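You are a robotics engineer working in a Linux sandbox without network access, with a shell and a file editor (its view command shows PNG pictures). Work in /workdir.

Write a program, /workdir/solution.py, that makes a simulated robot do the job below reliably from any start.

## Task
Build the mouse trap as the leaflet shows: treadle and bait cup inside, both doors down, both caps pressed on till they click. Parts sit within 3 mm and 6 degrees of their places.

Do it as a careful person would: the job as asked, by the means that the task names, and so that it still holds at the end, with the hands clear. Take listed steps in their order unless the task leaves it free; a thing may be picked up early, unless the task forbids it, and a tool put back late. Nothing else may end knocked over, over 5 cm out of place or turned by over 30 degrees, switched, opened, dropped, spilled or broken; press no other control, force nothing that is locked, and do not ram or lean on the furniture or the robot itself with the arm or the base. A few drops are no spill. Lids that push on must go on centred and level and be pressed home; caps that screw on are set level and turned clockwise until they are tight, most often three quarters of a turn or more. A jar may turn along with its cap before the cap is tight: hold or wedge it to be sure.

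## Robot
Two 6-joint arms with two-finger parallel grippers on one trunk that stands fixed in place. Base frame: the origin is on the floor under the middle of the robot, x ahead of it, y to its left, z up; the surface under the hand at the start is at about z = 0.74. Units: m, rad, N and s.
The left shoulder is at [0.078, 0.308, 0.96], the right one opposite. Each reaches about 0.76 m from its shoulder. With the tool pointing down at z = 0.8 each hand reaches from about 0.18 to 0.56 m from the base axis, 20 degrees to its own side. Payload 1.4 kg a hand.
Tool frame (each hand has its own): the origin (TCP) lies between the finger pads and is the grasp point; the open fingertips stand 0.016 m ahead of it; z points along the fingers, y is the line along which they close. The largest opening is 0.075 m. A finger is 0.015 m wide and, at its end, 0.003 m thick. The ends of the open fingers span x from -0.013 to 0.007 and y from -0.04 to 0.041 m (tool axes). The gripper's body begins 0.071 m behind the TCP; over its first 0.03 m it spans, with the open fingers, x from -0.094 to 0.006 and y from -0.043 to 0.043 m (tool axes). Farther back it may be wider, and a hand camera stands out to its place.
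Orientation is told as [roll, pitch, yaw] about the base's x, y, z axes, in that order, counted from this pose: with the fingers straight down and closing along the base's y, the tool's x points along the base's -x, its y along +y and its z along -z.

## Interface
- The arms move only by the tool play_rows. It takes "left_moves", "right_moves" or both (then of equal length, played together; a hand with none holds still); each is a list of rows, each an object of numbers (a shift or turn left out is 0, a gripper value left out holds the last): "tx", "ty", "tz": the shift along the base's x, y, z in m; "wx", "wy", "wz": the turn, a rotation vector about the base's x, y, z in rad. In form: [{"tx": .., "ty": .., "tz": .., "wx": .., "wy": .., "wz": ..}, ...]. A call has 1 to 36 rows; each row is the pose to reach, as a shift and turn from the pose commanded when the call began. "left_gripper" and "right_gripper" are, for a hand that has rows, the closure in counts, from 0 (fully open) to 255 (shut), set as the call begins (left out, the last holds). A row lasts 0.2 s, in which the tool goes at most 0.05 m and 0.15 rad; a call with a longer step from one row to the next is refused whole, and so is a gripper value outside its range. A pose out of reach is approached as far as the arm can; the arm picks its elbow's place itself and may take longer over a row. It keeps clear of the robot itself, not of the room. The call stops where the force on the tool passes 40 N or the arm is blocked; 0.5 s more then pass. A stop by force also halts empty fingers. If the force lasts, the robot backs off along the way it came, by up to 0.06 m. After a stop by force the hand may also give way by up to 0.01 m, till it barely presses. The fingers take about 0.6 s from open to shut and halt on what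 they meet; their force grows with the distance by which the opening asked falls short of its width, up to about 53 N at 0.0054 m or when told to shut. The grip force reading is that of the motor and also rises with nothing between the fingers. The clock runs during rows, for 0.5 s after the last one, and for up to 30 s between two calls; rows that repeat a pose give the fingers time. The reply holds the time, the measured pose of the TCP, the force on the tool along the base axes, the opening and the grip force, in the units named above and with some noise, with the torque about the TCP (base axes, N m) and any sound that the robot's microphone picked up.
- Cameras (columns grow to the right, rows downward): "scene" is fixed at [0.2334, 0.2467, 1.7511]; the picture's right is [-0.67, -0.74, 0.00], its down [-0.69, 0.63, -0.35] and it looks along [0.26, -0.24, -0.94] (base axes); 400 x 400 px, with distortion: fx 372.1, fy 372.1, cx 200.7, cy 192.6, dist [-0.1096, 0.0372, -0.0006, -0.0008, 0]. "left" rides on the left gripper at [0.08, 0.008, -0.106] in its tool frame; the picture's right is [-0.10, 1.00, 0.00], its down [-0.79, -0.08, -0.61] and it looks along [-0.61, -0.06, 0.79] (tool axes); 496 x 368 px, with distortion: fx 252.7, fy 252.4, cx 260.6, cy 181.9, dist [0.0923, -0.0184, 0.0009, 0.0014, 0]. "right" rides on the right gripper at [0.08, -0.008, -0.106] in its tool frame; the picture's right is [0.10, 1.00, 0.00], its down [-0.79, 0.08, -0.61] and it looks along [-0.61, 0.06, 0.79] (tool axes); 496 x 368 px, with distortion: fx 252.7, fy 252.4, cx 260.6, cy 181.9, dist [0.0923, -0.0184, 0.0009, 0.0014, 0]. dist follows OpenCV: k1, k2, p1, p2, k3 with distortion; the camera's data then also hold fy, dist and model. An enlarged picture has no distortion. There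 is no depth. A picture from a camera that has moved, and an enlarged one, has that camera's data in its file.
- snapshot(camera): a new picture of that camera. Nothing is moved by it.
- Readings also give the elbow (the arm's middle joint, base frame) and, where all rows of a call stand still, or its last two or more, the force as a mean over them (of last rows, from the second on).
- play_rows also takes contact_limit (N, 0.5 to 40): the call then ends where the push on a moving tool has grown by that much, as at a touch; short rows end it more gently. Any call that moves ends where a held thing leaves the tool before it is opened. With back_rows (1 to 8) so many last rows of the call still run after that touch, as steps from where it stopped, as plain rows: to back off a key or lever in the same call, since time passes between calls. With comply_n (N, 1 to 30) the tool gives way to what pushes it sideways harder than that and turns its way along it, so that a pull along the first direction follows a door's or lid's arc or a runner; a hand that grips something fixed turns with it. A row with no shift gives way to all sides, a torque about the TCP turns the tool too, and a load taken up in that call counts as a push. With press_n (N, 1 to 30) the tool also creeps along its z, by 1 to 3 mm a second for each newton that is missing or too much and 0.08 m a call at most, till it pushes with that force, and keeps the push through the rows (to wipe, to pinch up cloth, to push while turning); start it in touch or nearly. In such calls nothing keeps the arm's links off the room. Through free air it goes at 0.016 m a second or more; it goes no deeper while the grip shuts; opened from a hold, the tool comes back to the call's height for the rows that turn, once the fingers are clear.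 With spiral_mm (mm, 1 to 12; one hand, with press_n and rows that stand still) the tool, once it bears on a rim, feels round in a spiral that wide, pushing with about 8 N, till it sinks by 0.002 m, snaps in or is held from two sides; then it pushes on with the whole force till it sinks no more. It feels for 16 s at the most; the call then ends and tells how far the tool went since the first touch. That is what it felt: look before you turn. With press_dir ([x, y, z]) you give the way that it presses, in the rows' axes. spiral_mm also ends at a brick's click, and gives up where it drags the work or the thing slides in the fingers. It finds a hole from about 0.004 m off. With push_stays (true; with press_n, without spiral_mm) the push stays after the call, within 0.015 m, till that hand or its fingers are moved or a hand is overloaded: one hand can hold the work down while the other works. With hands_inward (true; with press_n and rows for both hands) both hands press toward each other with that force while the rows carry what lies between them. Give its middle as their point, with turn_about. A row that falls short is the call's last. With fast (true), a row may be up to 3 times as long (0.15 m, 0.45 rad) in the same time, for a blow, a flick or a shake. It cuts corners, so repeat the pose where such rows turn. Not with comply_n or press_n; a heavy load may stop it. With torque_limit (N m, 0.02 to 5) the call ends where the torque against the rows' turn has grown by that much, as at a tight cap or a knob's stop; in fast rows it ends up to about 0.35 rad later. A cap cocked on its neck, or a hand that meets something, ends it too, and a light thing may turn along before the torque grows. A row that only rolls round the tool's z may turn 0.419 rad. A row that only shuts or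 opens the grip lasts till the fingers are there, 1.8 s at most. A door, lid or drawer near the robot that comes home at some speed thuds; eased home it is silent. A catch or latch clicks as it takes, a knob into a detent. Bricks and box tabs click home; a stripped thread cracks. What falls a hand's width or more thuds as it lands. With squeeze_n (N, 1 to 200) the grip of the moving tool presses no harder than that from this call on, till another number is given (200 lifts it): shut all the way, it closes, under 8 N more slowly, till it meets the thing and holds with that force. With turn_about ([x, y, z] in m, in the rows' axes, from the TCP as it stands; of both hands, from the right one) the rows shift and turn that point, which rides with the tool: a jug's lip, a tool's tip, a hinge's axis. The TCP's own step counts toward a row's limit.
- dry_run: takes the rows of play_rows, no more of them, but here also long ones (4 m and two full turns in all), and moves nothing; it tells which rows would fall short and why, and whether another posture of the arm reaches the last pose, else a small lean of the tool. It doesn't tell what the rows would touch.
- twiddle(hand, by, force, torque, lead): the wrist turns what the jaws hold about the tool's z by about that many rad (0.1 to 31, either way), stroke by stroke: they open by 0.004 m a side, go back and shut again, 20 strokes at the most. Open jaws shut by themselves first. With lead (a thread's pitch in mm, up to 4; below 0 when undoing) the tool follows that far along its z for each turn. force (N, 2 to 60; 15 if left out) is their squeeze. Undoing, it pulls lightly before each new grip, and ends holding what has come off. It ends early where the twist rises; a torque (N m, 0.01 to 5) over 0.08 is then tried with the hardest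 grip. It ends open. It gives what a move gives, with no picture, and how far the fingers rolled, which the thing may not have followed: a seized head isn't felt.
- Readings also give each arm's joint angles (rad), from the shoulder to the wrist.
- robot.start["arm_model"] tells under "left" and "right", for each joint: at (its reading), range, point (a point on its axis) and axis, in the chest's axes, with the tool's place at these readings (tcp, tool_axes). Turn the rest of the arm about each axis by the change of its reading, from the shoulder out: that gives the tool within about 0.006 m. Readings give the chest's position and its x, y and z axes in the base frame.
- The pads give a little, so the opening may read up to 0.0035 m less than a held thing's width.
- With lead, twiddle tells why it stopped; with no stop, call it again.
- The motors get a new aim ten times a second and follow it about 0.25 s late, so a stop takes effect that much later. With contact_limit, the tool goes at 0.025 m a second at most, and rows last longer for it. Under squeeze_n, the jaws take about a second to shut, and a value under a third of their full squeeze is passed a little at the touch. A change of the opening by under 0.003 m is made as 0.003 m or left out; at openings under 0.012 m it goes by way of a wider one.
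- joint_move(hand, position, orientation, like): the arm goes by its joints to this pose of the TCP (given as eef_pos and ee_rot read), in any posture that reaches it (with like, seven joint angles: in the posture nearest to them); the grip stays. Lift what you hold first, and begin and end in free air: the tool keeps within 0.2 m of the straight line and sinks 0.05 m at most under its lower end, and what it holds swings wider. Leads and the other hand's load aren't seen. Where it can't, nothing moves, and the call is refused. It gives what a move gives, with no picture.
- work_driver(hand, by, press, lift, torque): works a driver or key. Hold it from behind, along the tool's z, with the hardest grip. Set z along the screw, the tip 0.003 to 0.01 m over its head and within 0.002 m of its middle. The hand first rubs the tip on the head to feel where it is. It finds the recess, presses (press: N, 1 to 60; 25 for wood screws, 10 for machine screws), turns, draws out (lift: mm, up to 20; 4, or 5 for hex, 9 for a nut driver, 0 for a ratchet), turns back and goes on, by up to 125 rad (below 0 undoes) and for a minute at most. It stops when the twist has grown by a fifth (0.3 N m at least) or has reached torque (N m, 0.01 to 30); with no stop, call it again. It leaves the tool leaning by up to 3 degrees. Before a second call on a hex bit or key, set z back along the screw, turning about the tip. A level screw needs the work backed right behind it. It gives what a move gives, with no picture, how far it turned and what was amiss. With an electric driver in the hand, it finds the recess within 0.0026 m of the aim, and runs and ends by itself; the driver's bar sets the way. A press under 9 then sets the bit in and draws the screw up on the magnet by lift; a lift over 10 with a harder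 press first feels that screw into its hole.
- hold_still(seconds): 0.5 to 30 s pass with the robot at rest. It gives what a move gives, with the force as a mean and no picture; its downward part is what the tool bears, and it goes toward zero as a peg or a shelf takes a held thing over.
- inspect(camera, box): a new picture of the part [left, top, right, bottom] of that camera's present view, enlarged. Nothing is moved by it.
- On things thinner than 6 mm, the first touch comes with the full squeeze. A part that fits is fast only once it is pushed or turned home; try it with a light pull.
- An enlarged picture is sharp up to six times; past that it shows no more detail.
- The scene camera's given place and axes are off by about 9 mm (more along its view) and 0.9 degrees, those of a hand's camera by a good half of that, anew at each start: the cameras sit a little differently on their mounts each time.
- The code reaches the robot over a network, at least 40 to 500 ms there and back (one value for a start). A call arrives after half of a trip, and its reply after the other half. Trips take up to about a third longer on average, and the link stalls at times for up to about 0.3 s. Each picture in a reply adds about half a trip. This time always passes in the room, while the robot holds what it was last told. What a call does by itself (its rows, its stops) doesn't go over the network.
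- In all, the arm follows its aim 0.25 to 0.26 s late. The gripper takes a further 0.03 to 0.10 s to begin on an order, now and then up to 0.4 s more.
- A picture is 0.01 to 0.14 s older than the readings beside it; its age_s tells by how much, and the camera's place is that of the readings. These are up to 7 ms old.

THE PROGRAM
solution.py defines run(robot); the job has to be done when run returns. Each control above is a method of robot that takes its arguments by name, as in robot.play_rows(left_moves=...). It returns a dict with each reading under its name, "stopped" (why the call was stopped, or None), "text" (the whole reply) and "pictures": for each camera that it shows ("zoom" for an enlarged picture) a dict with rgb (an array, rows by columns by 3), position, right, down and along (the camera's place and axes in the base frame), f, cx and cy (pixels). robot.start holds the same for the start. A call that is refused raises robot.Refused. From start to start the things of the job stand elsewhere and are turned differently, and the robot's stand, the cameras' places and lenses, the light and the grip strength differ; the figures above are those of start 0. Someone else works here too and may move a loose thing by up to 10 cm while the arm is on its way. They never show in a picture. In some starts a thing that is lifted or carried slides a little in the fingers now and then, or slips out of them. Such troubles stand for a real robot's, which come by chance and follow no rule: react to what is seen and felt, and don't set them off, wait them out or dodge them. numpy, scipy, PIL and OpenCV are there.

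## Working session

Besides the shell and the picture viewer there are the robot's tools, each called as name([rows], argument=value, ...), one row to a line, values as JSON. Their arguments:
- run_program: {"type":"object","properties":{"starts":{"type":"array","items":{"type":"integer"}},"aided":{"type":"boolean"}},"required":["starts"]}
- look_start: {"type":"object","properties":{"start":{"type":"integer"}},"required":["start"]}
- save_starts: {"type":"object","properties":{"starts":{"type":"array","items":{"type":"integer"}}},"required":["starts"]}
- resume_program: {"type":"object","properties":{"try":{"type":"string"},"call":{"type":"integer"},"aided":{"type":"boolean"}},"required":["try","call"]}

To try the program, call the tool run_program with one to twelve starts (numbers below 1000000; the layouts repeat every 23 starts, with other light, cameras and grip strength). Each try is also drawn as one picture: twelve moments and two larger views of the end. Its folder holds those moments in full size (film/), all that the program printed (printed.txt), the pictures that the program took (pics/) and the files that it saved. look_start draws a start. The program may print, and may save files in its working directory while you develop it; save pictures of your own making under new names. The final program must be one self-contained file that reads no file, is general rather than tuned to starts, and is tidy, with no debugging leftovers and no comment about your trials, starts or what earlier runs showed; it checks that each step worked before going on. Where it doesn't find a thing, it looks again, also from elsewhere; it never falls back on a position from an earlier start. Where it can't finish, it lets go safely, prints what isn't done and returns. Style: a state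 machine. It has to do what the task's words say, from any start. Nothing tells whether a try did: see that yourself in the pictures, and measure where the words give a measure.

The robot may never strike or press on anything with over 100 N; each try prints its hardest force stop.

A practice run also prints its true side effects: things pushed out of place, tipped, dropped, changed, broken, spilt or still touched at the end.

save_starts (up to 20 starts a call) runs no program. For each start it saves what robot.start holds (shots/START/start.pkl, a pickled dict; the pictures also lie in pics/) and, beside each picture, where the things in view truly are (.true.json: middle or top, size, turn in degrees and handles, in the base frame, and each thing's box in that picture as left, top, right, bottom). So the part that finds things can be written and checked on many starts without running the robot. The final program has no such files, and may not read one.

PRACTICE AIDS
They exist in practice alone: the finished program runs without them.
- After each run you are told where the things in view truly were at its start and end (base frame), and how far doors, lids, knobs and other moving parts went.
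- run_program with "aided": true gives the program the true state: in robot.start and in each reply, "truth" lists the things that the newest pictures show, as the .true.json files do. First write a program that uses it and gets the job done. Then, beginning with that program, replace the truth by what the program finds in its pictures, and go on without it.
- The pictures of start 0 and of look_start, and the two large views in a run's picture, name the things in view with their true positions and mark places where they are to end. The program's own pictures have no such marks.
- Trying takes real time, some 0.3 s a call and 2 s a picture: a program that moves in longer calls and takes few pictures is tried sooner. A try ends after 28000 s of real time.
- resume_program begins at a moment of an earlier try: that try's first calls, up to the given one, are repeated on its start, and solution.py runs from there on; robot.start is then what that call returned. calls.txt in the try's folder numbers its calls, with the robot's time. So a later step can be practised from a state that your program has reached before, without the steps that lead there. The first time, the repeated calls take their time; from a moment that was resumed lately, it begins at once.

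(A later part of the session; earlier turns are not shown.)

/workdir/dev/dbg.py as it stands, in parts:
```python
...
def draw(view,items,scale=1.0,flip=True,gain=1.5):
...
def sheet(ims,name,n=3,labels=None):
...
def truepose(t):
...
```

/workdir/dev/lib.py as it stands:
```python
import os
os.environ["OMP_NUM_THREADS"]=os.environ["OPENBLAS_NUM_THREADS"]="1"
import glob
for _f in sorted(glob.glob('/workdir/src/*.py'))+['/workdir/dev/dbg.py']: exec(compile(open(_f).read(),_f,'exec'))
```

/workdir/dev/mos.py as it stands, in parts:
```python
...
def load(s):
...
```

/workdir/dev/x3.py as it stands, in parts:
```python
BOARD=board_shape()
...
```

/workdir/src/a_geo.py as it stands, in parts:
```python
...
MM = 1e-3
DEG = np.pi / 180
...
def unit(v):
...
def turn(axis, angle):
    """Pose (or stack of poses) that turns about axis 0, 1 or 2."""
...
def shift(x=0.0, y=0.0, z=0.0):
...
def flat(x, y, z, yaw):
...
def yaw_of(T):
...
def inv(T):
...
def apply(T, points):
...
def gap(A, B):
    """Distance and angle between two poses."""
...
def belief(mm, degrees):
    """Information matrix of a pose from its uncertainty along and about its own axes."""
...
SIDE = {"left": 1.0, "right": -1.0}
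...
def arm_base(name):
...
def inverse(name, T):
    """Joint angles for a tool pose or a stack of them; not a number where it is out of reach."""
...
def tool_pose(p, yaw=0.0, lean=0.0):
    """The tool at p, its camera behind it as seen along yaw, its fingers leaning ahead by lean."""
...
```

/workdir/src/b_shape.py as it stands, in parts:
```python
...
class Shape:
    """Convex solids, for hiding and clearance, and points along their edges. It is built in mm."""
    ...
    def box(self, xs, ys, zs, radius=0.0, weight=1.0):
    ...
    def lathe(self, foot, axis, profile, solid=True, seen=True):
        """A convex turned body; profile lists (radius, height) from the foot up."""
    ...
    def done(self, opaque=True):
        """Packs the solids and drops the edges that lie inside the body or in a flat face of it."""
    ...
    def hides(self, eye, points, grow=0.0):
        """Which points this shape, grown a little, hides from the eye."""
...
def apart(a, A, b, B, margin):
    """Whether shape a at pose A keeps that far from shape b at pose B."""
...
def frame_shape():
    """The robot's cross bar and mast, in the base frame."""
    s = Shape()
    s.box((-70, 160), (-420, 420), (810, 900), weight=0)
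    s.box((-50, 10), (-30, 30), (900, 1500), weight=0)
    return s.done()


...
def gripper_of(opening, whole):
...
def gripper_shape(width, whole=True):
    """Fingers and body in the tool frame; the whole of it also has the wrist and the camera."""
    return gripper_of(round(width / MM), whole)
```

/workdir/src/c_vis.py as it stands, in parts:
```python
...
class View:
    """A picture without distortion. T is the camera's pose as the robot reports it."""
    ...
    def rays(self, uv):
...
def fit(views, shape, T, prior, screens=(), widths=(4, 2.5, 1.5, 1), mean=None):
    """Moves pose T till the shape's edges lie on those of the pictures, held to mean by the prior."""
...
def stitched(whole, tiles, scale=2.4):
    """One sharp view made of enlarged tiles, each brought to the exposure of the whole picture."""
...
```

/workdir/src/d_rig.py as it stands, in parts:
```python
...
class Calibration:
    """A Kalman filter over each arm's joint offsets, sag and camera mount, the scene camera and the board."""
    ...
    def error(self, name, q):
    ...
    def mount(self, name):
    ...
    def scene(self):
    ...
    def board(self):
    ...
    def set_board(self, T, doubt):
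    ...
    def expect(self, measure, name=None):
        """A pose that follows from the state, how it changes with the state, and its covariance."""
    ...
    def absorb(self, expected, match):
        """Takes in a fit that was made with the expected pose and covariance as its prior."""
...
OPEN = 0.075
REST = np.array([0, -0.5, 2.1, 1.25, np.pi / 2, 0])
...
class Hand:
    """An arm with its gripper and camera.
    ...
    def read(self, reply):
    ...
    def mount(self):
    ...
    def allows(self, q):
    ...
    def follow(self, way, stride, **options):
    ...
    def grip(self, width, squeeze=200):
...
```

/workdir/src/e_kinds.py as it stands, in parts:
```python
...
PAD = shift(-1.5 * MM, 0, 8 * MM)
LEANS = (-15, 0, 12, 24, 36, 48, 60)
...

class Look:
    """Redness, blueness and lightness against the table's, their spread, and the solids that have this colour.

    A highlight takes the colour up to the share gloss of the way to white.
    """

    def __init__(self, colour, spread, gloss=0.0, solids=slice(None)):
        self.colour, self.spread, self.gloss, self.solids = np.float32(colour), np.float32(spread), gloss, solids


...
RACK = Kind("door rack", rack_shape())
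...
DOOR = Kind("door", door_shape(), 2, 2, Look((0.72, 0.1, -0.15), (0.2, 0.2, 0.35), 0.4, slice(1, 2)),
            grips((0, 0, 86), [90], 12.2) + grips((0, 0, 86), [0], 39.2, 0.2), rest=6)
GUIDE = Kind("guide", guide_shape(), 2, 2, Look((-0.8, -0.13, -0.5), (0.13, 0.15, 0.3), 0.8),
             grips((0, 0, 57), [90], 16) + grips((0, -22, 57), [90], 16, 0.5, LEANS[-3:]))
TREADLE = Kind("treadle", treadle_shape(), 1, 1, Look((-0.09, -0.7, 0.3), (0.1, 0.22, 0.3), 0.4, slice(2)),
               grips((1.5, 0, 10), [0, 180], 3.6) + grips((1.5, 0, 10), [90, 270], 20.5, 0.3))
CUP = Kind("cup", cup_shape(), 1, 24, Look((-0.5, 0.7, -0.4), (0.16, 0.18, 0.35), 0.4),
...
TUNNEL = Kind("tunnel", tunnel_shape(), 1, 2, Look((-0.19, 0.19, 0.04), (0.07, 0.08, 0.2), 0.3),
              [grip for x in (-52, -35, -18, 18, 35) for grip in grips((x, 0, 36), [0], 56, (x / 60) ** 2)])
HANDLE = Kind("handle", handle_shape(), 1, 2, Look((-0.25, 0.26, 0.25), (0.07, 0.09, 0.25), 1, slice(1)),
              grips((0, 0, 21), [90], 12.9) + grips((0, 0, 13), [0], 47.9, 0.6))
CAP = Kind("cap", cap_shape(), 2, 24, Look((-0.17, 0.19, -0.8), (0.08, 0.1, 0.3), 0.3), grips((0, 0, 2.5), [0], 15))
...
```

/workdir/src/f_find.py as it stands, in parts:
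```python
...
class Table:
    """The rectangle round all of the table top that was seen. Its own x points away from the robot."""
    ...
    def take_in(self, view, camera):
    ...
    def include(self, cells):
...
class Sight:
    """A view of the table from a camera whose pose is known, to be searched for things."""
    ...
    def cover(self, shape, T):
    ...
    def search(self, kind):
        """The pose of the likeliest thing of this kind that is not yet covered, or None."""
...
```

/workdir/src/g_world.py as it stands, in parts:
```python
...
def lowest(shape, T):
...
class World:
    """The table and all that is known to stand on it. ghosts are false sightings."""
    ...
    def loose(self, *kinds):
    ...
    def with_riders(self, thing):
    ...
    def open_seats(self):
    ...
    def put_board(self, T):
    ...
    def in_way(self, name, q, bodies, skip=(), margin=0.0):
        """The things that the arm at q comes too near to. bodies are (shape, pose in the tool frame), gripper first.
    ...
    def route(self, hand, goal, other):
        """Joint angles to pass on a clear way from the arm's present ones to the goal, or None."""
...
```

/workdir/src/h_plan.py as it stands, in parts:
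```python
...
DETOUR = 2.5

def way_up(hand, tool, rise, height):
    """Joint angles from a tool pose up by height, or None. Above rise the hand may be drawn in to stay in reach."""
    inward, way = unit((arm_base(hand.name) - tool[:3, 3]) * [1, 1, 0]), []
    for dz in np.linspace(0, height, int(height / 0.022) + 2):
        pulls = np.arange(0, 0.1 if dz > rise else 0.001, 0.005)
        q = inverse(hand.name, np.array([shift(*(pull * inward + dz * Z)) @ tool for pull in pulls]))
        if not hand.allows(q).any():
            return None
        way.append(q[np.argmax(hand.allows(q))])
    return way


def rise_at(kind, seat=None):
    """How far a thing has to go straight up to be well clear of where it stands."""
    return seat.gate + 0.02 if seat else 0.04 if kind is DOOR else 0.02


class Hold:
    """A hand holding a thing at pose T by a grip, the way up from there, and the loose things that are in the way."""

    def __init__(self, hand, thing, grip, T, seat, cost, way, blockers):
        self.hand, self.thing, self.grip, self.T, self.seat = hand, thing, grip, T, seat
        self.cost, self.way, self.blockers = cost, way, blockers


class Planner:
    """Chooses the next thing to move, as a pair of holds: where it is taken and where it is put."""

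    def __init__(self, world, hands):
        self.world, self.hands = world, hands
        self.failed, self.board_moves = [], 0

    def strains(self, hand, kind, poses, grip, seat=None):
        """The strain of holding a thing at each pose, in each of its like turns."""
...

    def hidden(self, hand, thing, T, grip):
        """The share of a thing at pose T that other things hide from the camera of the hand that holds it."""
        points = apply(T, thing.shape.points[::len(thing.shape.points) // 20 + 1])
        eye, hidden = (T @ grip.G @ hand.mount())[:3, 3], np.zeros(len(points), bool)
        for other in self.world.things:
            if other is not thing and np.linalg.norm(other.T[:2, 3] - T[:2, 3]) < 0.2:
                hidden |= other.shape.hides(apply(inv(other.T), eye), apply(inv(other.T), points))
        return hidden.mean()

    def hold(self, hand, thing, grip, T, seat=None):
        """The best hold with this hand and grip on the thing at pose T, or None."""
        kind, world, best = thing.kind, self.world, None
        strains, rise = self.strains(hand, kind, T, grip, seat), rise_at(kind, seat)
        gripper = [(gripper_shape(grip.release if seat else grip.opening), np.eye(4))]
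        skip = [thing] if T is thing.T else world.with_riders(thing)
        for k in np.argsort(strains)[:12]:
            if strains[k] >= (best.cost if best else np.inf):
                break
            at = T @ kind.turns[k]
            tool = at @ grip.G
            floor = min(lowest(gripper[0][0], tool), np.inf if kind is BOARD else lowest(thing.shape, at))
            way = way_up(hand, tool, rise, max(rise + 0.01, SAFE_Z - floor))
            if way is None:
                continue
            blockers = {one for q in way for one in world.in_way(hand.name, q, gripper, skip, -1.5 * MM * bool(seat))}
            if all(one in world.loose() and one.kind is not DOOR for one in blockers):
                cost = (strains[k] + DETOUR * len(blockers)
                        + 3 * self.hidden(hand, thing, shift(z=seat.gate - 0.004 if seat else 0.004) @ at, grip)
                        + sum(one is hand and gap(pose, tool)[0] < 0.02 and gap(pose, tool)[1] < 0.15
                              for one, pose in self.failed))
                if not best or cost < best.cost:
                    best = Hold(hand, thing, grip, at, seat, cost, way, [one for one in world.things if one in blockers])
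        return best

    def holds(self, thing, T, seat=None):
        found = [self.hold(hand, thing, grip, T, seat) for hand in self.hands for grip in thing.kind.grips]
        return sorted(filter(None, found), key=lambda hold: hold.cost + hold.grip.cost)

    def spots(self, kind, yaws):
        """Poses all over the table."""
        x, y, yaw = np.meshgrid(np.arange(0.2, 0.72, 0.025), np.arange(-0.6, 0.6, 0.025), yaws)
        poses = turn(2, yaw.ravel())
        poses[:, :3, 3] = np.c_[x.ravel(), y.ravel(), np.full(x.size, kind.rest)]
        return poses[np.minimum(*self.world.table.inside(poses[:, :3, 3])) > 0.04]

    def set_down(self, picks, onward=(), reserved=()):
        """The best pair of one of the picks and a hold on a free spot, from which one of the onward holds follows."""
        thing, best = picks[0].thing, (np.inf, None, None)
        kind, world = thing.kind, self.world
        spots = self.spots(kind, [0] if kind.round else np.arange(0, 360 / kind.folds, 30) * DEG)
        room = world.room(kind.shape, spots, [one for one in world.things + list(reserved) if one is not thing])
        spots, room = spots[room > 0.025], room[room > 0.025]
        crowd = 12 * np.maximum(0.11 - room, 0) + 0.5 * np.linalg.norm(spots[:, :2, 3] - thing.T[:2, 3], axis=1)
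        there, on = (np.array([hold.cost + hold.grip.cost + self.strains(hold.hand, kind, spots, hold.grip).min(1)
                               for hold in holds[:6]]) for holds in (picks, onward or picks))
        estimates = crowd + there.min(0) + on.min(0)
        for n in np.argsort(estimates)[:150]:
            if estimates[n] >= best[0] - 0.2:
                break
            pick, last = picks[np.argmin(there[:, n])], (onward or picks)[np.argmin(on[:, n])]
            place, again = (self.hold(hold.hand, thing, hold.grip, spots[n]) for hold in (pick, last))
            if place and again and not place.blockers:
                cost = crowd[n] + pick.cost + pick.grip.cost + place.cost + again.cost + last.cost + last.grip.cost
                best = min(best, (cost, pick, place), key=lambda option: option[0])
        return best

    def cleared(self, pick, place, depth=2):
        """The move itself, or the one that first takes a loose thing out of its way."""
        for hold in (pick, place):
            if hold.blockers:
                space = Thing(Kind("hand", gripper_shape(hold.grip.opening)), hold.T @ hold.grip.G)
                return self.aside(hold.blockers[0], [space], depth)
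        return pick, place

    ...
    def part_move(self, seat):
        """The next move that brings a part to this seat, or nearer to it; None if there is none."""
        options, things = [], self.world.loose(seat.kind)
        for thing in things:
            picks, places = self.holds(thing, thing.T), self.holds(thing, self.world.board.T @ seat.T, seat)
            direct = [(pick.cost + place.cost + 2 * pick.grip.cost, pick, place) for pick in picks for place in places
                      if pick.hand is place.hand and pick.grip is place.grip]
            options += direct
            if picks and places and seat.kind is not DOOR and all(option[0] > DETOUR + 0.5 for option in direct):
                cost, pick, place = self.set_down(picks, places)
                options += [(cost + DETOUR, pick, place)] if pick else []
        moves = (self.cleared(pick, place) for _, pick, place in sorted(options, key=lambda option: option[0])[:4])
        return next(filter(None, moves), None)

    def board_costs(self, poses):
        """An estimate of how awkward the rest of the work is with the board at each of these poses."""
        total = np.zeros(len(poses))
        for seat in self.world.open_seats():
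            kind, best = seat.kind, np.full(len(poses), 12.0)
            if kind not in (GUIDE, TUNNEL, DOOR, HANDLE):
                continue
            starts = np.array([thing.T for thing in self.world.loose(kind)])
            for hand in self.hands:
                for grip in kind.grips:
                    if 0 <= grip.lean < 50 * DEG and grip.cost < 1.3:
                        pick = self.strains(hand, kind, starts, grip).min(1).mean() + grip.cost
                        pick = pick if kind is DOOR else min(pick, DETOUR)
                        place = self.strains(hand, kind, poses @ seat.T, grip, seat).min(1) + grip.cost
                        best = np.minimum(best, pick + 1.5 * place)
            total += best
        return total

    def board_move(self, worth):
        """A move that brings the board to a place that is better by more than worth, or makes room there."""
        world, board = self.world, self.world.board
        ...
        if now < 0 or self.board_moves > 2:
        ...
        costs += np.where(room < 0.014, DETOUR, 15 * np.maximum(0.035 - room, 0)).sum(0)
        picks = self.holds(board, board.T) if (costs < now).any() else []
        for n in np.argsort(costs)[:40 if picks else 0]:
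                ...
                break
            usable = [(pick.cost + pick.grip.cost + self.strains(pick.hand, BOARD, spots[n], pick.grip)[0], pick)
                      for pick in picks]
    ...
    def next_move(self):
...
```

```bash
cd /workdir; cat > dev/wl.py <<'E'
exec(open('/workdir/dev/lib.py').read())
K={k.name:k for k in PARTS+(BOARD,LEAFLET)}
class R: pass
def world(s):
    d=pickle.load(open(f'/workdir/dev/sv/{s}.pkl','rb'));r=R();r.start=d['start'];cal=Calibration(np.eye(4));hands=[Hand(r,n,cal) for n in SIDE]
    for h in hands: h.q=REST.copy()
    W=World();f=f'/workdir/dev/sv/{s}.room'
    if not os.path.exists(f):
        w=View(d['whole']);tb=Table();tb.take_in(w,w.T);v=stitched(d['whole'],d['tiles']);si=Sight(v,v.T,tb);L=si.search(LEAFLET);si.cover(LEAFLET.shape,L);B=si.search(BOARD)
        tB=truepose([t for t in d['things'] if 'board' in t['name']][0]);T=inv(v.T)@B
        m=fit([v],BOARD.shape,T,belief(15,1),widths=(4,3,2,1.2,1));cam=tB@inv(m.T);tb=Table();tb.take_in(w,cam)
        pickle.dump((tb.cells,Sight(v,cam,tb).search(LEAFLET)),open(f,'wb'))
    cells,L=pickle.load(open(f,'rb'));W.table.include(cells);W.add(LEAFLET,L)
    for t in d['things']:
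        k=K.get(t['name'].split()[-1])
        if k and k is not LEAFLET:
            W.add(k,truepose(t))
            if k is DOOR: W.add(RACK,truepose(t))
    return W,hands,Planner(W,hands),cal
E
cat > /tmp/a.py <<'E'
exec(open('/workdir/dev/wl.py').read())
for s in range(23):
    W,hands,P,cal=world(s);out=''
    for th in W.loose():
        if th.kind is DOOR: continue
        H=P.holds(th,th.T)
        if not H or H[0].cost+H[0].grip.cost>2.0:
            c=min(P.strains(h,th.kind,th.T,g).min() for h in hands for g in th.kind.grips)
            b=[(np.hypot(*(th.T[:2,3]-arm_base(n)[:2])),(yaw_of(th.T)-np.arctan2(*(th.T[:2,3]-arm_base(n)[:2])[::-1]))/DEG%180) for n in SIDE]
            out+=' | %s %s best %s strain %.1f r/yaw %s'%(th.kind.name,th.T[:2,3],'%.1f%s'%(H[0].cost+H[0].grip.cost,[x.kind.name for x in H[0].blockers]) if H else None,c,np.round(b,2).tolist())
    print(s,np.round(W.of(LEAFLET)[0].T[:2,3],2),out,flush=True)
E
python /tmp/a.py
```

```text
0 [0.73 0.1 ] 
1 [0.79 0.07]  | treadle [0.628 0.241] best 2.2[] strain 0.1 r/yaw [[0.57, 64.93], [0.78, 15.39]] | tunnel [0.597 0.373] best None strain inf r/yaw [[0.54, 101.26], [0.86, 57.59]]
2 [0.79 0.05]  | tunnel [0.585 0.397] best None strain inf r/yaw [[0.53, 81.53], [0.87, 38.99]]
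3 [0.75 0.06] 
4 [ 0.74 -0.08]  | tunnel [0.749 0.229] best 2.1[] strain 0.1 r/yaw [[0.69, 158.88], [0.87, 115.48]] | handle [ 0.711 -0.396] best None strain 0.5 r/yaw [[0.95, 72.91], [0.66, 34.39]]
5 [0.75 0.05] 
6 [0.78 0.07] 
7 [ 0.67 -0.38]  | guide [0.721 0.032] best 2.5[] strain 0.3 r/yaw [[0.71, 87.07], [0.74, 38.33]]
8 [0.76 0.06]  | treadle [0.724 0.422] best None strain 0.5 r/yaw [[0.68, 25.59], [0.98, 168.6]]
9 [0.8 0.1] 
10 [ 0.63 -0.34]  | cap [ 0.175 -0.27 ] best None strain 0.0 r/yaw [[0.58, 153.59], [0.12, 60.38]]
11 [0.78 0.17] 
12 [0.79 0.1 ]  | tunnel [0.61  0.345] best None strain inf r/yaw [[0.55, 91.32], [0.85, 46.45]] | handle [ 0.729 -0.218] best None strain inf r/yaw [[0.85, 91.75], [0.67, 47.01]]
13 [0.75 0.06]  | tunnel [0.624 0.384] best 2.5[] strain 1.0 r/yaw [[0.57, 65.53], [0.89, 23.51]]
14 [0.8  0.19] 
15 [0.69 0.15] 
16 [0.79 0.14]  | handle [0.639 0.019] best 2.3[] strain 0.1 r/yaw [[0.64, 36.89], [0.66, 162.15]]
17 [0.76 0.07] 
18 [ 0.66 -0.38]  | tunnel [ 0.738 -0.033] best None strain inf r/yaw [[0.76, 127.16], [0.73, 79.51]]
19 [0.77 0.03] 
20 [0.8  0.13]  | tunnel [0.582 0.338] best None strain inf r/yaw [[0.52, 94.84], [0.82, 48.29]] | cap [ 0.53  -0.105] best None strain 0.0 r/yaw [[0.62, 174.75], [0.51, 111.47]]
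21 [0.79 0.03]  | tunnel [0.592 0.405] best None strain inf r/yaw [[0.54, 84.84], [0.88, 43.04]]
22 [0.79 0.15] 
```

```bash
cd /workdir; cat > /tmp/a.py <<'E'
exec(open('/workdir/dev/wl.py').read())
ims=[]
def bar(x0,x1,y,z0,z1):
    b=Shape(10);b.box((x0,x1),(-y,y),(z0,z1));return b.done()
for s in (5,15,8,4,10,0):
    d=pickle.load(open(f'/workdir/dev/sv/{s}.pkl','rb'))
    w=View(d['whole']);tb=Table();tb.take_in(w,w.T);v=stitched(d['whole'],d['tiles']);si=Sight(v,v.T,tb);B=si.search(BOARD)
    tB=truepose([t for t in d['things'] if 'board' in t['name']][0])
    cal=Calibration(v.T);cal.set_board(tB,0.0005);ex=cal.expect(lambda:inv(cal.scene())@cal.board())
    m=fit([v],BOARD.shape,inv(v.T)@B,np.linalg.inv(ex[2]),widths=(4,3,2,1.2,1),mean=ex[0]);cal.absorb(ex,m);cam=cal.scene();print(cam[:3,3])
    im=draw(v,[(bar(-70,160,420,810,900),inv(cam)),(bar(-70,140,420,820,880),inv(cam))],flip=False,gain=2.2)
    ims.append(cv2.resize(im,None,fx=0.6,fy=0.6,interpolation=cv2.INTER_AREA))
sheet(ims,'dev/o.png',3)
E
python /tmp/a.py
```

```text
[-0.085   0.7101  1.2397]
[0.0102 0.832  1.4701]
[-0.0097  0.8386  1.838 ]
[-0.1586  0.9533  2.0822]
[0.1352 0.1188 1.7347]
[0.165  0.0559 1.7435]
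```

View /workdir/dev/o.png

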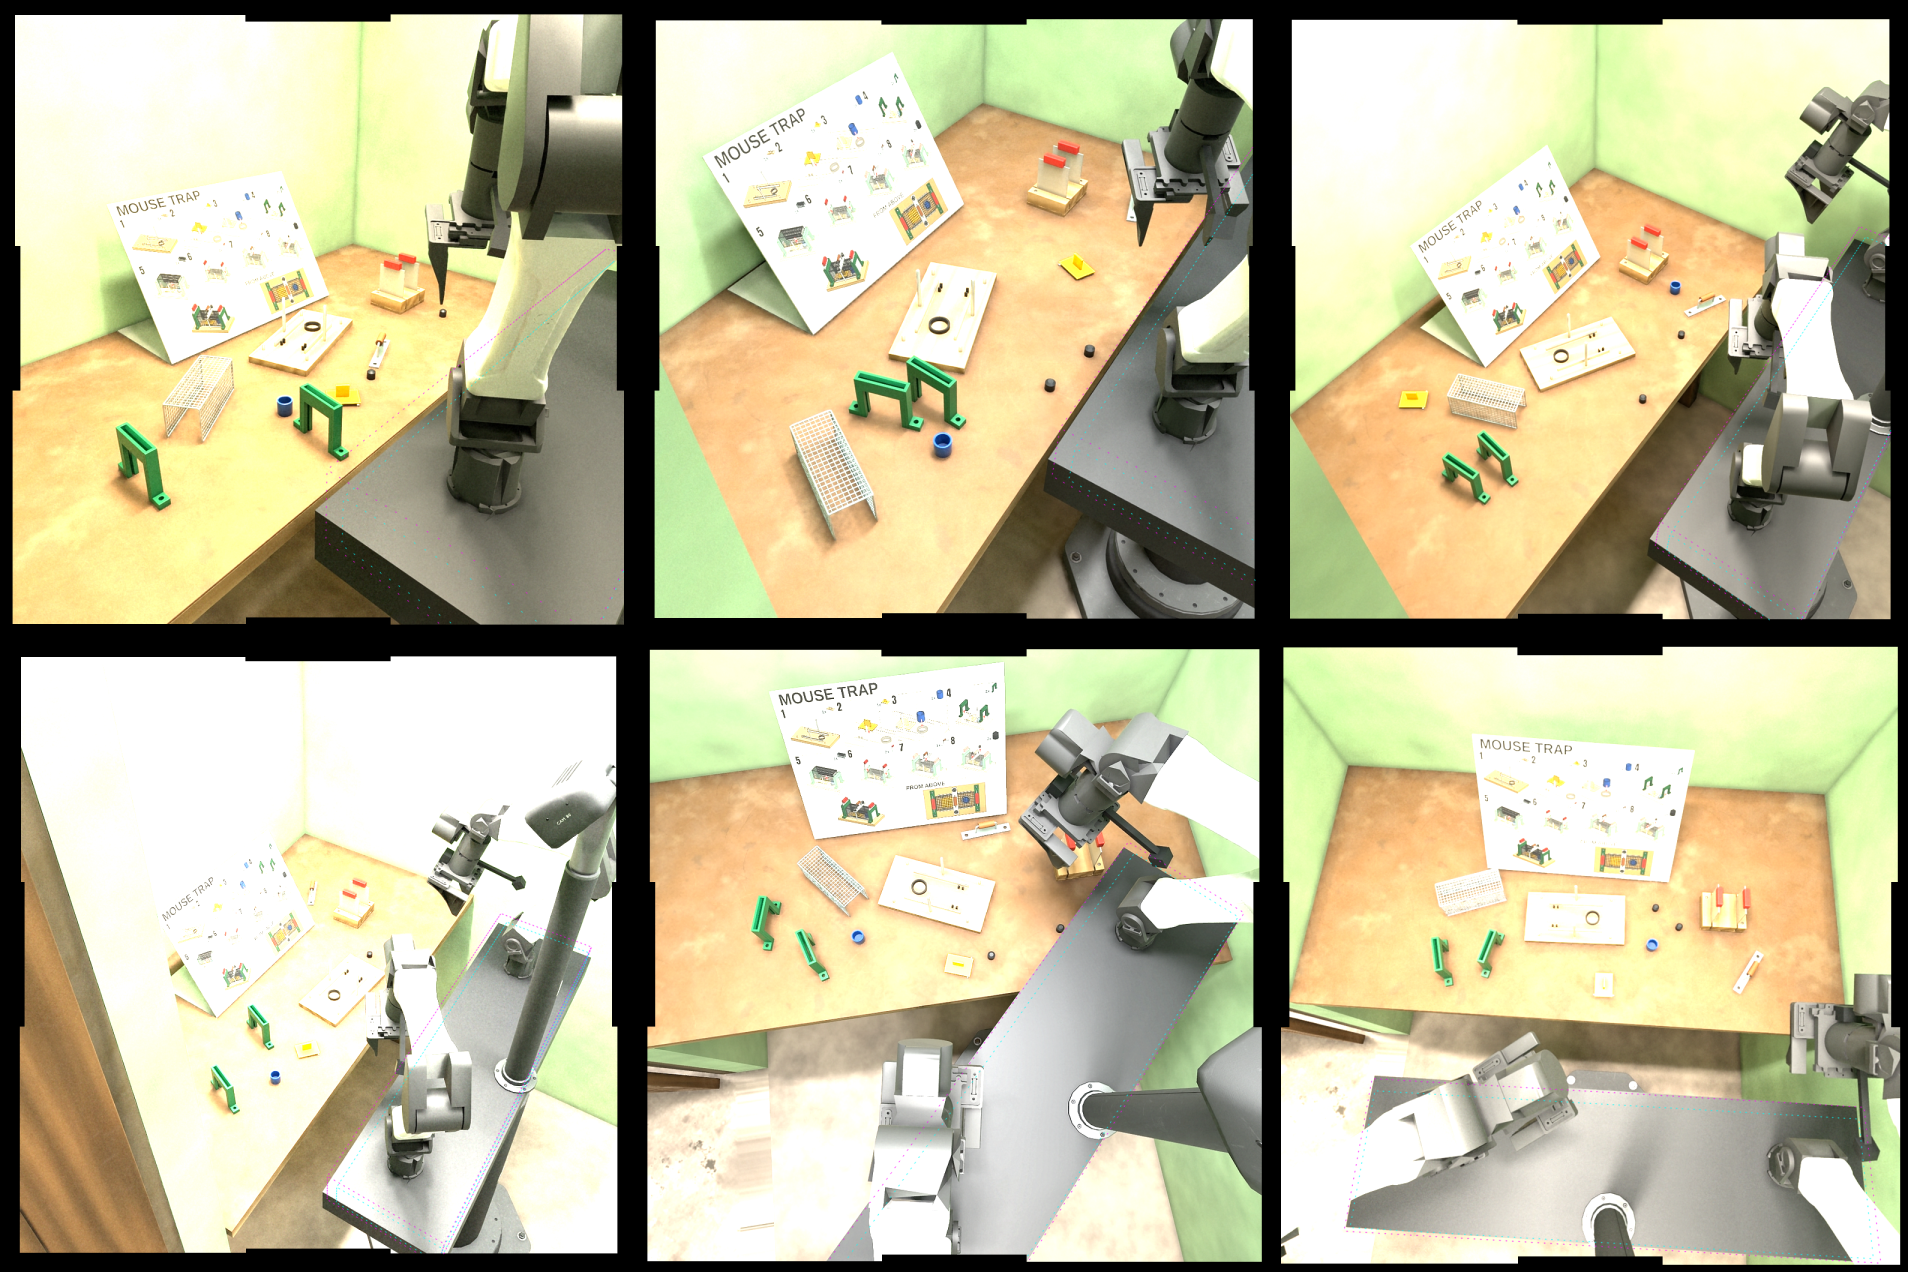

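```bash
cd /workdir; cat > /tmp/a.py <<'E'
exec(open('/workdir/dev/wl.py').read())
C={}
for k,s in enumerate((5,15,8,4,10,0)):
    d=pickle.load(open(f'/workdir/dev/sv/{s}.pkl','rb'))
    w=View(d['whole']);tb=Table();tb.take_in(w,w.T);v=stitched(d['whole'],d['tiles']);si=Sight(v,v.T,tb);B=si.search(BOARD)
    tB=truepose([t for t in d['things'] if 'board' in t['name']][0])
    cal=Calibration(v.T);cal.set_board(tB,0.0005);ex=cal.expect(lambda:inv(cal.scene())@cal.board())
    m=fit([v],BOARD.shape,inv(v.T)@B,np.linalg.inv(ex[2]),widths=(4,3,2,1.2,1),mean=ex[0]);cal.absorb(ex,m);C[k]=(v,cal.scene())
def tri(obs):
    A=np.zeros((3,3));b=np.zeros(3)
    for k,x,y in obs:
        v,cam=C[k];r=unit(cam[:3,:3]@v.rays(np.array([x-636*(k%3),y-636*(k//3)])/0.6));M=np.eye(3)-np.outer(r,r);A+=M;b+=M@cam[:3,3]
    return np.linalg.solve(A,b)
print(tri([(0,315,512),(1,1050,453),(2,1648,541),(3,323,1193),(5,1373,1076)]),tri([(0,315,558),(1,1045,487),(2,1648,556),(3,323,1203)]),tri([(5,1856,1106),(4,1126,846),(3,499,924)]),tri([(5,1346,1226),(3,447,1251)]))
E
python /tmp/a.py
```

```text
[0.1621 0.435  0.8613] [0.1639 0.4293 0.7947] [ 0.1606 -0.4375  0.8501] [-0.0731  0.4233  0.8829]
```

```bash
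cd /workdir; python - <<'E'
s=open('/workdir/src/b_shape.py').read()
s=s.replace("""    s.box((-70, 160), (-420, 420), (810, 900), weight=0)
    s.box((-50, 10), (-30, 30), (900, 1500), weight=0)
""","""    s.box((-80, 161), (-435, 435), (797, 861), weight=0)
    s.box((-50, 10), (-30, 30), (861, 1500), weight=0)
    for b in (-1, 1):
        s.lathe((60, b * 300, 861), Z, [(45, 0), (45, 130)], seen=False)
""").replace("The robot's cross bar and mast, in the base frame.","The robot's cross bar, its mast and the feet of its arms, in the base frame.")
s=s.replace("gripper_of(round(width / MM), whole)","gripper_of(2 * round(width / MM / 2), whole)")
open('/workdir/src/b_shape.py','w').write(s)

s=open('/workdir/src/e_kinds.py').read()
old=s[s.index('LEANS = '):s.index('class Look')]
new='''LEANS = (-36, -15, 0, 12, 24, 36, 46, 54, 62)


class Grip:
    """A way to hold a spot of that width. G is the tool's pose in the thing's frame; cost tells how awkward it is.

    after is the grip that it becomes when the closing fingers turn the thing into line with them.
    """

    def __init__(self, G, width, cost=0.0, after=None):
        self.G, self.width, self.cost, self.after = G, width, cost, after or self


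def grips(point, yaws, width, cost=0.0, leans=LEANS):
    """Grips from above. point is (x, y, height of the fingertips); lengths in mm, angles in degrees."""
    found = []
    for yaw in yaws:
        for lean in leans:
            G = tool_pose(np.array(point) * MM, yaw * DEG, lean * DEG) @ inv(PAD)
            tips = apply(G, gripper_shape(0).corners[0])[:, 2].min()
            found.append(Grip(shift(z=point[2] * MM - tips) @ G, width * MM, cost + ((lean - 8) / 40) ** 2))
    return found


def skewed(straight, tilts=(), twists=(), follows=True):
    """These grips and, for more reach, the same tilted sideways or twisted about the upright by so many degrees."""
    found = list(straight)
    for grip in straight:
        frame = flat(*(grip.G @ PAD)[:3, 3], np.arctan2(-grip.G[0, 1], grip.G[1, 1]))
        for axis, angle in [(0, tilt) for tilt in tilts] + [(2, twist) for twist in twists]:
            found += [Grip(frame @ turn(axis, sign * angle * DEG) @ inv(frame) @ grip.G, grip.width,
                           grip.cost + 0.8 + angle / 30, grip if follows or axis else None) for sign in (-1, 1)]
    return found


@lru_cache(maxsize=None)
def snug(shape, grip):
    """The least opening at which the gripper comes straight up off a thing that it holds by this grip."""
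    for opening in np.arange(grip.width + 2 * MM, OPEN, 3 * MM):
        if all(apart(gripper_shape(opening), shift(z=dz) @ grip.G, shape, np.eye(4), 0) for dz in (0, 0.007, 0.016)):
            return opening - 2 * MM
    return np.inf


'''
s=s.replace(old,new)
s=s.replace("grips((0, 0, 57), [90], 16) + grips((0, -22, 57), [90], 16, 0.5, LEANS[-3:]))","skewed(grips((0, 0, 57), [90], 16) + grips((0, -22, 57), [90], 16, 0.5, LEANS[-3:]), [12], [25, 40]))")
s=s.replace("grips((1.5, 0, 10), [0, 180], 3.6) + grips((1.5, 0, 10), [90, 270], 20.5, 0.3))","skewed(grips((1.5, 0, 10), [0, 180], 3.6) + grips((1.5, 0, 17), [0, 180], 3.6, 0.3, LEANS[-3:]), [], [25])\n               + grips((1.5, 0, 10), [90, 270], 20.5, 0.3) + grips((1.5, 0, 17), [90, 270], 20.5, 0.6, LEANS[-3:]))")
s=s.replace("[grip for x in (-52, -35, -18, 18, 35) for grip in grips((x, 0, 36), [0], 56, (x / 60) ** 2)])","skewed([grip for x in (-52, -35, -18, 18, 35) for grip in grips((x, 0, 36), [0], 56, (x / 60) ** 2)], [9, 17]))")
s=s.replace("grips((0, 0, 21), [90], 12.9) + grips((0, 0, 13), [0], 47.9, 0.6))","skewed(grips((0, 0, 21), [90], 12.9), [20, 35, 50], [25], follows=False) + grips((0, 0, 13), [0], 47.9, 0.6))")
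open('/workdir/src/e_kinds.py','w').write(s)

s=open('/workdir/src/h_plan.py').read()
old=s[s.index('def way_up'):s.index('def rise_at')]
new='''def way_up(hand, tool, rise, height, slant):
    """Joint angles from a tool pose up by height, or None.

    Above rise the hand backs off by that share of its lean, and it may be drawn in to stay in reach.
    """
    inward, way = unit((arm_base(hand.name) - tool[:3, 3]) * [1, 1, 0]), []
    back = -slant * tool[:3, 2] * [1, 1, 0] / max(-tool[2, 2], 0.6)
    for dz in np.r_[np.linspace(0, rise, int(rise / 0.025) + 2), np.linspace(rise, height, 5)[1:]]:
        pulls = np.arange(0, 0.1 if dz > rise else 0.001, 0.005)
        q = inverse(hand.name, np.array([shift(*(pull * inward + (dz - rise) * (dz > rise) * back + dz * Z)) @ tool
                                         for pull in pulls]))
        if not hand.allows(q).any():
            return None
        way.append(q[np.argmax(hand.allows(q))])
    return way


'''
s=s.replace(old,new)
old=s[s.index('class Hold'):s.index('class Planner')]
new='''class Hold:
    """A hand holding a thing at pose T by a grip.

    opening is that of the fingers before or after, way leads up from there, and blockers are in the way.
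    """

    def __init__(self, hand, thing, grip, T, seat, opening, way, blockers):
        self.hand, self.thing, self.grip, self.T, self.seat = hand, thing, grip, T, seat
        self.opening, self.way, self.blockers, self.cost = opening, way, blockers, grip.cost + DETOUR * len(blockers)


'''
s=s.replace(old,new)
old=s[s.index('    def hold(self'):s.index('    def spots')]
new='''    def hold_at(self, hand, thing, grip, T, seat):
        """The hold on the thing at just this pose; None if it is out of reach or something fixed is in the way."""
        world, tool, rise = self.world, T @ grip.G, rise_at(thing.kind, seat)
        least = snug(thing.shape, grip)
        if least > OPEN - 7 * MM:
            return None
        opening = np.clip(least + (10 if seat else 19) * MM, 13 * MM, OPEN)
        gripper, movable = gripper_shape(opening), set(world.loose()) - set(world.of(DOOR))
        skip = world.with_riders(thing) if hand.load is thing or gap(T, thing.T)[0] > MM else [thing]
        height = max(rise + 0.01, SAFE_Z - min(lowest(gripper, tool), lowest(thing.shape, T)))
        swung_to = tool @ inv(grip.after.G)
        found = []
        for slant in (0.7, 0):
            way = way_up(hand, tool, rise, height, slant)
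            if way is None:
                continue
            hit = {one for q in way for one in world.in_way(hand.name, q, [(gripper, np.eye(4))], skip, -MM * bool(seat))}
            hit |= {one for one in world.things if grip.after is not grip and one is not thing
                    and not apart(thing.shape, swung_to, one.shape, one.T, 2 * MM)}
            if hit <= movable:
                found.append(Hold(hand, thing, grip, T, seat, opening, way, [one for one in world.things if one in hit]))
                if not hit:
                    break
        return min(found, key=lambda hold: hold.cost, default=None)

    def hold(self, hand, thing, grip, T, seat=None):
        """The best hold with this hand and grip on the thing at pose T or a like one, or None."""
        strains, best = self.strains(hand, thing.kind, T, grip, seat), None
        for k in np.argsort(strains)[:12]:
            if strains[k] + grip.cost >= (best.cost - 0.1 if best else np.inf):
                break
            hold = self.hold_at(hand, thing, grip, T @ thing.kind.turns[k], seat)
            if hold:
                apart_from = [gap(tool, hold.T @ grip.G) for one, tool in self.failed if one is hand]
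                hold.cost += strains[k] + 3 * self.hidden(hold) + sum(d < 0.02 and a < 0.15 for d, a in apart_from)
                best = hold if not best or hold.cost < best.cost else best
        return best

    def holds(self, thing, T, seat=None):
        """The holds on the thing at pose T that are not much worse than the best one, best first."""
        tries = [(self.strains(hand, thing.kind, T, grip, seat).min() + grip.cost, hand, grip)
                 for hand in self.hands for grip in thing.kind.grips if not seat or grip.after is grip]
        found, best = [], np.inf
        for least, hand, grip in sorted(tries, key=lambda one: one[0]):
            if least >= best + 2.2:
                break
            hold = self.hold(hand, thing, grip, T, seat)
            if hold:
                found, best = found + [hold], min(best, hold.cost)
        return sorted(found, key=lambda hold: hold.cost)

'''
s=s.replace(old,new)
old=s[s.index('    def hidden'):s.index('    def hold_at')]
new='''    def hidden(self, hold):
        """The share of the held thing that other things hide from the hand's camera, just above its place."""
        thing, T = hold.thing, shift(z=hold.seat.gate - 0.004 if hold.seat else 0.004) @ hold.T
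        points = apply(T, thing.shape.points[::len(thing.shape.points) // 20 + 1])
        eye, hidden = (T @ hold.grip.G @ hold.hand.mount())[:3, 3], np.zeros(len(points), bool)
        for other in self.world.things:
            if other is not thing and other.kind is not RACK and np.linalg.norm(other.T[:2, 3] - T[:2, 3]) < 0.2:
                hidden |= other.shape.hides(apply(inv(other.T), eye), apply(inv(other.T), points))
        return hidden.mean()

'''
s=s.replace(old,new)
old=s[s.index('    def set_down'):s.index('    def cleared')]
new='''    def set_down(self, picks, onward=(), reserved=()):
        """The best of the picks with a hold on a free spot from which one of the onward holds can follow."""
        thing, best = picks[0].thing, (np.inf, None, None)
        kind, world, picks, onward = thing.kind, self.world, picks[:8], (onward or picks)[:8]
        spots = self.spots(kind, [0] if kind.round else np.arange(0, 360 / kind.folds, 30) * DEG)
        room = world.room(kind.shape, spots, [one for one in world.things + list(reserved) if one is not thing])
        spots, room = spots[room > 0.025], room[room > 0.025]
        crowd = 12 * np.maximum(0.11 - room, 0) + 0.5 * np.linalg.norm(spots[:, :2, 3] - thing.T[:2, 3], axis=1)
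        there, on = (np.array([hold.cost + self.strains(hold.hand, kind, spots, hold.grip.after).min(1)
                               + hold.grip.after.cost for hold in holds]) for holds in (picks, onward))
        estimates = crowd + there.min(0) + on.min(0)
        for n in np.argsort(estimates)[:200]:
            if estimates[n] >= best[0] - 0.2:
                break
            pick, last = picks[np.argmin(there[:, n])], onward[np.argmin(on[:, n])]
            place = self.hold(pick.hand, thing, pick.grip.after, spots[n])
            again = place and not place.blockers and self.hold(last.hand, thing, last.grip.after, spots[n])
            if again:
                best = min(best, (crowd[n] + pick.cost + place.cost + again.cost + last.cost, pick, place),
                           key=lambda option: option[0])
        return best

'''
s=s.replace(old,new)
s=s.replace("gripper_shape(hold.grip.opening)","gripper_shape(hold.opening)")
s=s.replace("""(pick.cost + place.cost + 2 * pick.grip.cost, pick, place) for pick in picks for place in places
                      if pick.hand is place.hand and pick.grip is place.grip]""","""(pick.cost + place.cost, pick, place) for pick in picks for place in places
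                      if pick.hand is place.hand and pick.grip.after is place.grip]""")
s=s.replace("""            if picks and places and seat.kind is not DOOR and all""","""            if picks and places and seat.kind is not DOOR and all""")
s=s.replace("""            picks, places = self.holds(thing, thing.T), self.holds(thing, self.world.board.T @ seat.T, seat)
""","""            T = self.world.board.T @ seat.T
            picks = self.holds(thing, thing.T, None, np.inf if seat.kind is DOOR else 2.2)
            places = self.holds(thing, T, seat, np.inf if seat.kind is DOOR else 2.2)
""").replace("def holds(self, thing, T, seat=None):","def holds(self, thing, T, seat=None, slack=2.2):").replace("best + 2.2","best + slack").replace("that are not much worse than the best one","that are within slack of the best one")
s=s.replace("if 0 <= grip.lean < 50 * DEG and grip.cost < 1.3:","if grip.after is grip and grip.cost < 1.15:")
s=s.replace("min(pick, DETOUR)","min(pick, DETOUR + 1)")
s=s.replace("pick.cost + pick.grip.cost + self.strains","pick.cost + self.strains")
s=s.replace("picks = self.holds(board, board.T) if","picks = self.holds(board, board.T, None, 1.2) if")
open('/workdir/src/h_plan.py','w').write(s)
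E
cat > dev/t7.py <<'E'
exec(open('/workdir/dev/wl.py').read())
S=[int(a) for a in sys.argv[1:]] or range(23)
for s in S:
    W,hands,P,cal=world(s);out='';t0=time.time();n=0
    while W.open_seats() and n<25:
        for x in hands: x.q=REST.copy();x.load=None
        n+=1;mv=P.next_move()
        if not mv: out+=' STUCK at '+W.open_seats()[0].kind.name;break
        a,b=mv;th=a.thing;h=a.hand;o=[x for x in hands if x is not h][0]
        rt='';h.width=a.opening
        if W.route(h,a.way[-1],o) is None: rt+='!a'
        h.q=a.way[-1]-cal.error(h.name,a.way[-1]);h.load=th;h.hold=inv(a.grip.after.G);h.width=a.grip.width
        if W.route(h,b.way[-1],o) is None: rt+='!b'
        out+=' %s:%s%.0f%s%s%s'%(th.kind.name[:3],h.name[0].upper(),np.arccos(-a.grip.G[2,2])/DEG,'s'*(a.grip.after is not a.grip),'(%.1f,%.1f)'%(a.cost,b.cost) if max(a.cost,b.cost)>1.2 else '',rt)
        if b.seat: th.seat=b.seat;th.local=inv(W.board.T)@b.T;th.T=b.T
        else:
            out+='>[%.2f %.2f %.0f]'%(*b.T[:2,3],yaw_of(inv(a.T)@b.T)/DEG)
            if th is W.board: out+='from[%.2f %.2f]'%tuple(a.T[:2,3]);W.put_board(b.T);P.board_moves+=1
            else: th.T=b.T
    print(s,'%.0fs'%(time.time()-t0),out,flush=True)
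E
timeout 570 python dev/t7.py `seq 0 2 22` > /tmp/1.txt 2>&1 & timeout 570 python dev/t7.py `seq 1 2 22` >/tmp/2.txt 2>&1; wait; cat /tmp/1.txt /tmp/2.txt
```

```text
0 49s  tre:L12>[0.45 0.53 -2] boa:L5>[0.42 0.08 15]from[0.53 0.10] tre:L12 cup:R24 gui:L12 gui:L24 tun:L12 doo:R46(0.9,1.2) doo:R24 han:R24 STUCK at cap
2 46s  boa:R30>[0.47 0.03 15]from[0.49 0.04] tre:L24 cup:R24 gui:L12 gui:L36 tun:L29s(2.1,0.6) doo:R46 doo:R24 han:R24 STUCK at cap
4 44s  tre:R24 cup:L24 gui:L54(1.3,1.9) gui:L24 tun:L54(2.2,1.6)>[0.42 0.10 27] tun:R24 doo:R24 doo:R24 han:R42(2.7,2.2) STUCK at cap
6 56s  han:L12>[0.45 0.55 78] boa:L5>[0.40 0.05 0]from[0.54 0.15] tre:L24 cup:R46(1.2,0.9) gui:L12 gui:L12 tun:L12 doo:R46(0.9,1.7) doo:R24 han:L12 STUCK at cap
8 43s  boa:L5>[0.45 0.03 45]from[0.53 0.13] tun:L24>[0.50 0.25 -50] tre:L54(2.3,1.5)>[0.40 -0.27 -96] tre:R12 cup:R24 gui:L36 gui:L12 tun:L12 doo:R24 doo:R36 han:R24 STUCK at cap
10 37s  tre:R12 cup:R24 gui:L36 gui:L54(1.8,1.4) tun:R36 doo:R0 doo:R24 han:R0 STUCK at cap
12 40s  boa:L30>[0.42 0.03 -30]from[0.52 0.05] tre:L0>[0.40 0.55 -65] tre:L12 cup:L12 gui:L12 gui:L24 tun:L21s(2.1,0.4) doo:R36(0.5,1.4) doo:R24 han:R48(2.9,2.6)>[0.45 0.23 36] han:L12 STUCK at cap
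14 24s  boa:L5>[0.47 0.13 30]from[0.53 0.14] tre:L12 cup:L12 gui:L12 gui:L24 tun:L36(1.3,0.6) doo:R46(0.9,1.6) doo:R46 han:L36 STUCK at cap
16 34s  cap:R12>[0.42 -0.30 -35] boa:L30>[0.40 -0.07 -15]from[0.52 0.14] tre:L24 cup:L12 gui:L36 gui:L12 tun:L24 doo:R24 doo:R24 han:L46s(3.3,1.1) STUCK at cap
18 12s  han:R12>[0.38 -0.60 44] boa:R30>[0.32 -0.25 0]from[0.58 -0.16] tre:R0 cup:R12 gui:R27s(1.7,0.2) gui:L36 STUCK at tunnel
20 48s  boa:L5>[0.40 0.00 -15]from[0.50 0.09] tre:L12 cup:L12 gui:L12 gui:L24 tun:L15s(1.8,0.4) doo:R36 doo:R24 han:R12 STUCK at cap
22 38s  boa:L5>[0.45 0.10 15]from[0.50 0.12] tre:L12 cup:L36 gui:L24 gui:L12 tun:L21s(1.8,0.4) doo:R36 doo:R46(0.9,1.3) han:R36s(2.1,0.6) STUCK at cap
1 51s  han:R12>[0.42 -0.37 -114] boa:L5>[0.42 0.03 15]from[0.51 0.07] tre:L36s(2.4,0.5)>[0.38 -0.15 -89] tre:R12 cup:L12 gui:L24 gui:L12 tun:L21s(1.8,0.4) doo:R24 doo:R36(0.5,1.2) han:R24 STUCK at cap
3 51s  boa:L30>[0.40 0.08 30]from[0.56 0.14] tre:R12s(2.5,0.7) cup:L12 gui:L12 gui:L12 tun:L12 doo:R24 doo:R36 han:R24 STUCK at cap
5 66s  han:R12>[0.40 -0.37 -114] boa:L30>[0.35 -0.07 -15]from[0.54 0.05] tre:L12 cup:L24 gui:L12 gui:L36 tun:L12 doo:R12 doo:R12 han:R12 STUCK at cap
7 31s  tre:R36>[0.38 -0.60 -55] tre:R12 cup:R12 gui:R12 gui:L62(2.6,1.9)>[0.45 -0.07 -5] gui:R12 tun:R24 doo:R24 doo:R12 han:R12 STUCK at cap
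9 42s  han:R12>[0.45 -0.32 -119] boa:L30>[0.42 -0.05 75]from[0.55 0.20] tre:L24 cup:L12 gui:L36 gui:L12 tun:L36 doo:R24 doo:R36 han:R12 STUCK at cap
11 38s  han:R24>[0.45 -0.32 -56] boa:L5>[0.45 0.05 45]from[0.52 0.21] tre:L12 cup:L12 gui:L24 gui:L12 tun:L36 doo:R24 doo:R46 han:R24 STUCK at cap
13 37s  boa:L5>[0.40 0.05 60]from[0.52 0.13] tre:R12>[0.32 -0.10 96] tre:L12 cup:L12 gui:L24 gui:L12 tun:L21s(1.9,0.4) doo:R46(0.9,1.3) doo:R24 han:R24 STUCK at cap
15 45s  boa:L5>[0.38 0.08 45]from[0.45 0.21] tre:L24 cup:L12 gui:L12 gui:L12 tun:L0 doo:R36 doo:R24 han:R24 STUCK at cap
17 49s  boa:L30>[0.45 0.00 15]from[0.54 0.03] tre:L24 cup:L24 gui:L12 gui:L36 tun:L24 doo:R36 doo:R24 han:R24 STUCK at cap
19 31s  boa:L5>[0.45 0.13 75]from[0.48 0.18] tre:L12 cup:L12 gui:L24 gui:L12 tun:L29s(2.0,0.5) doo:R36 doo:R46 han:L36 STUCK at cap
21 41s  boa:L30>[0.47 0.10 -60]from[0.55 0.15] tre:L24 cup:L12 gui:L12 gui:L36 tun:L21s(1.9,0.4) doo:R46(0.9,1.3) doo:R36 han:L36 STUCK at cap
```

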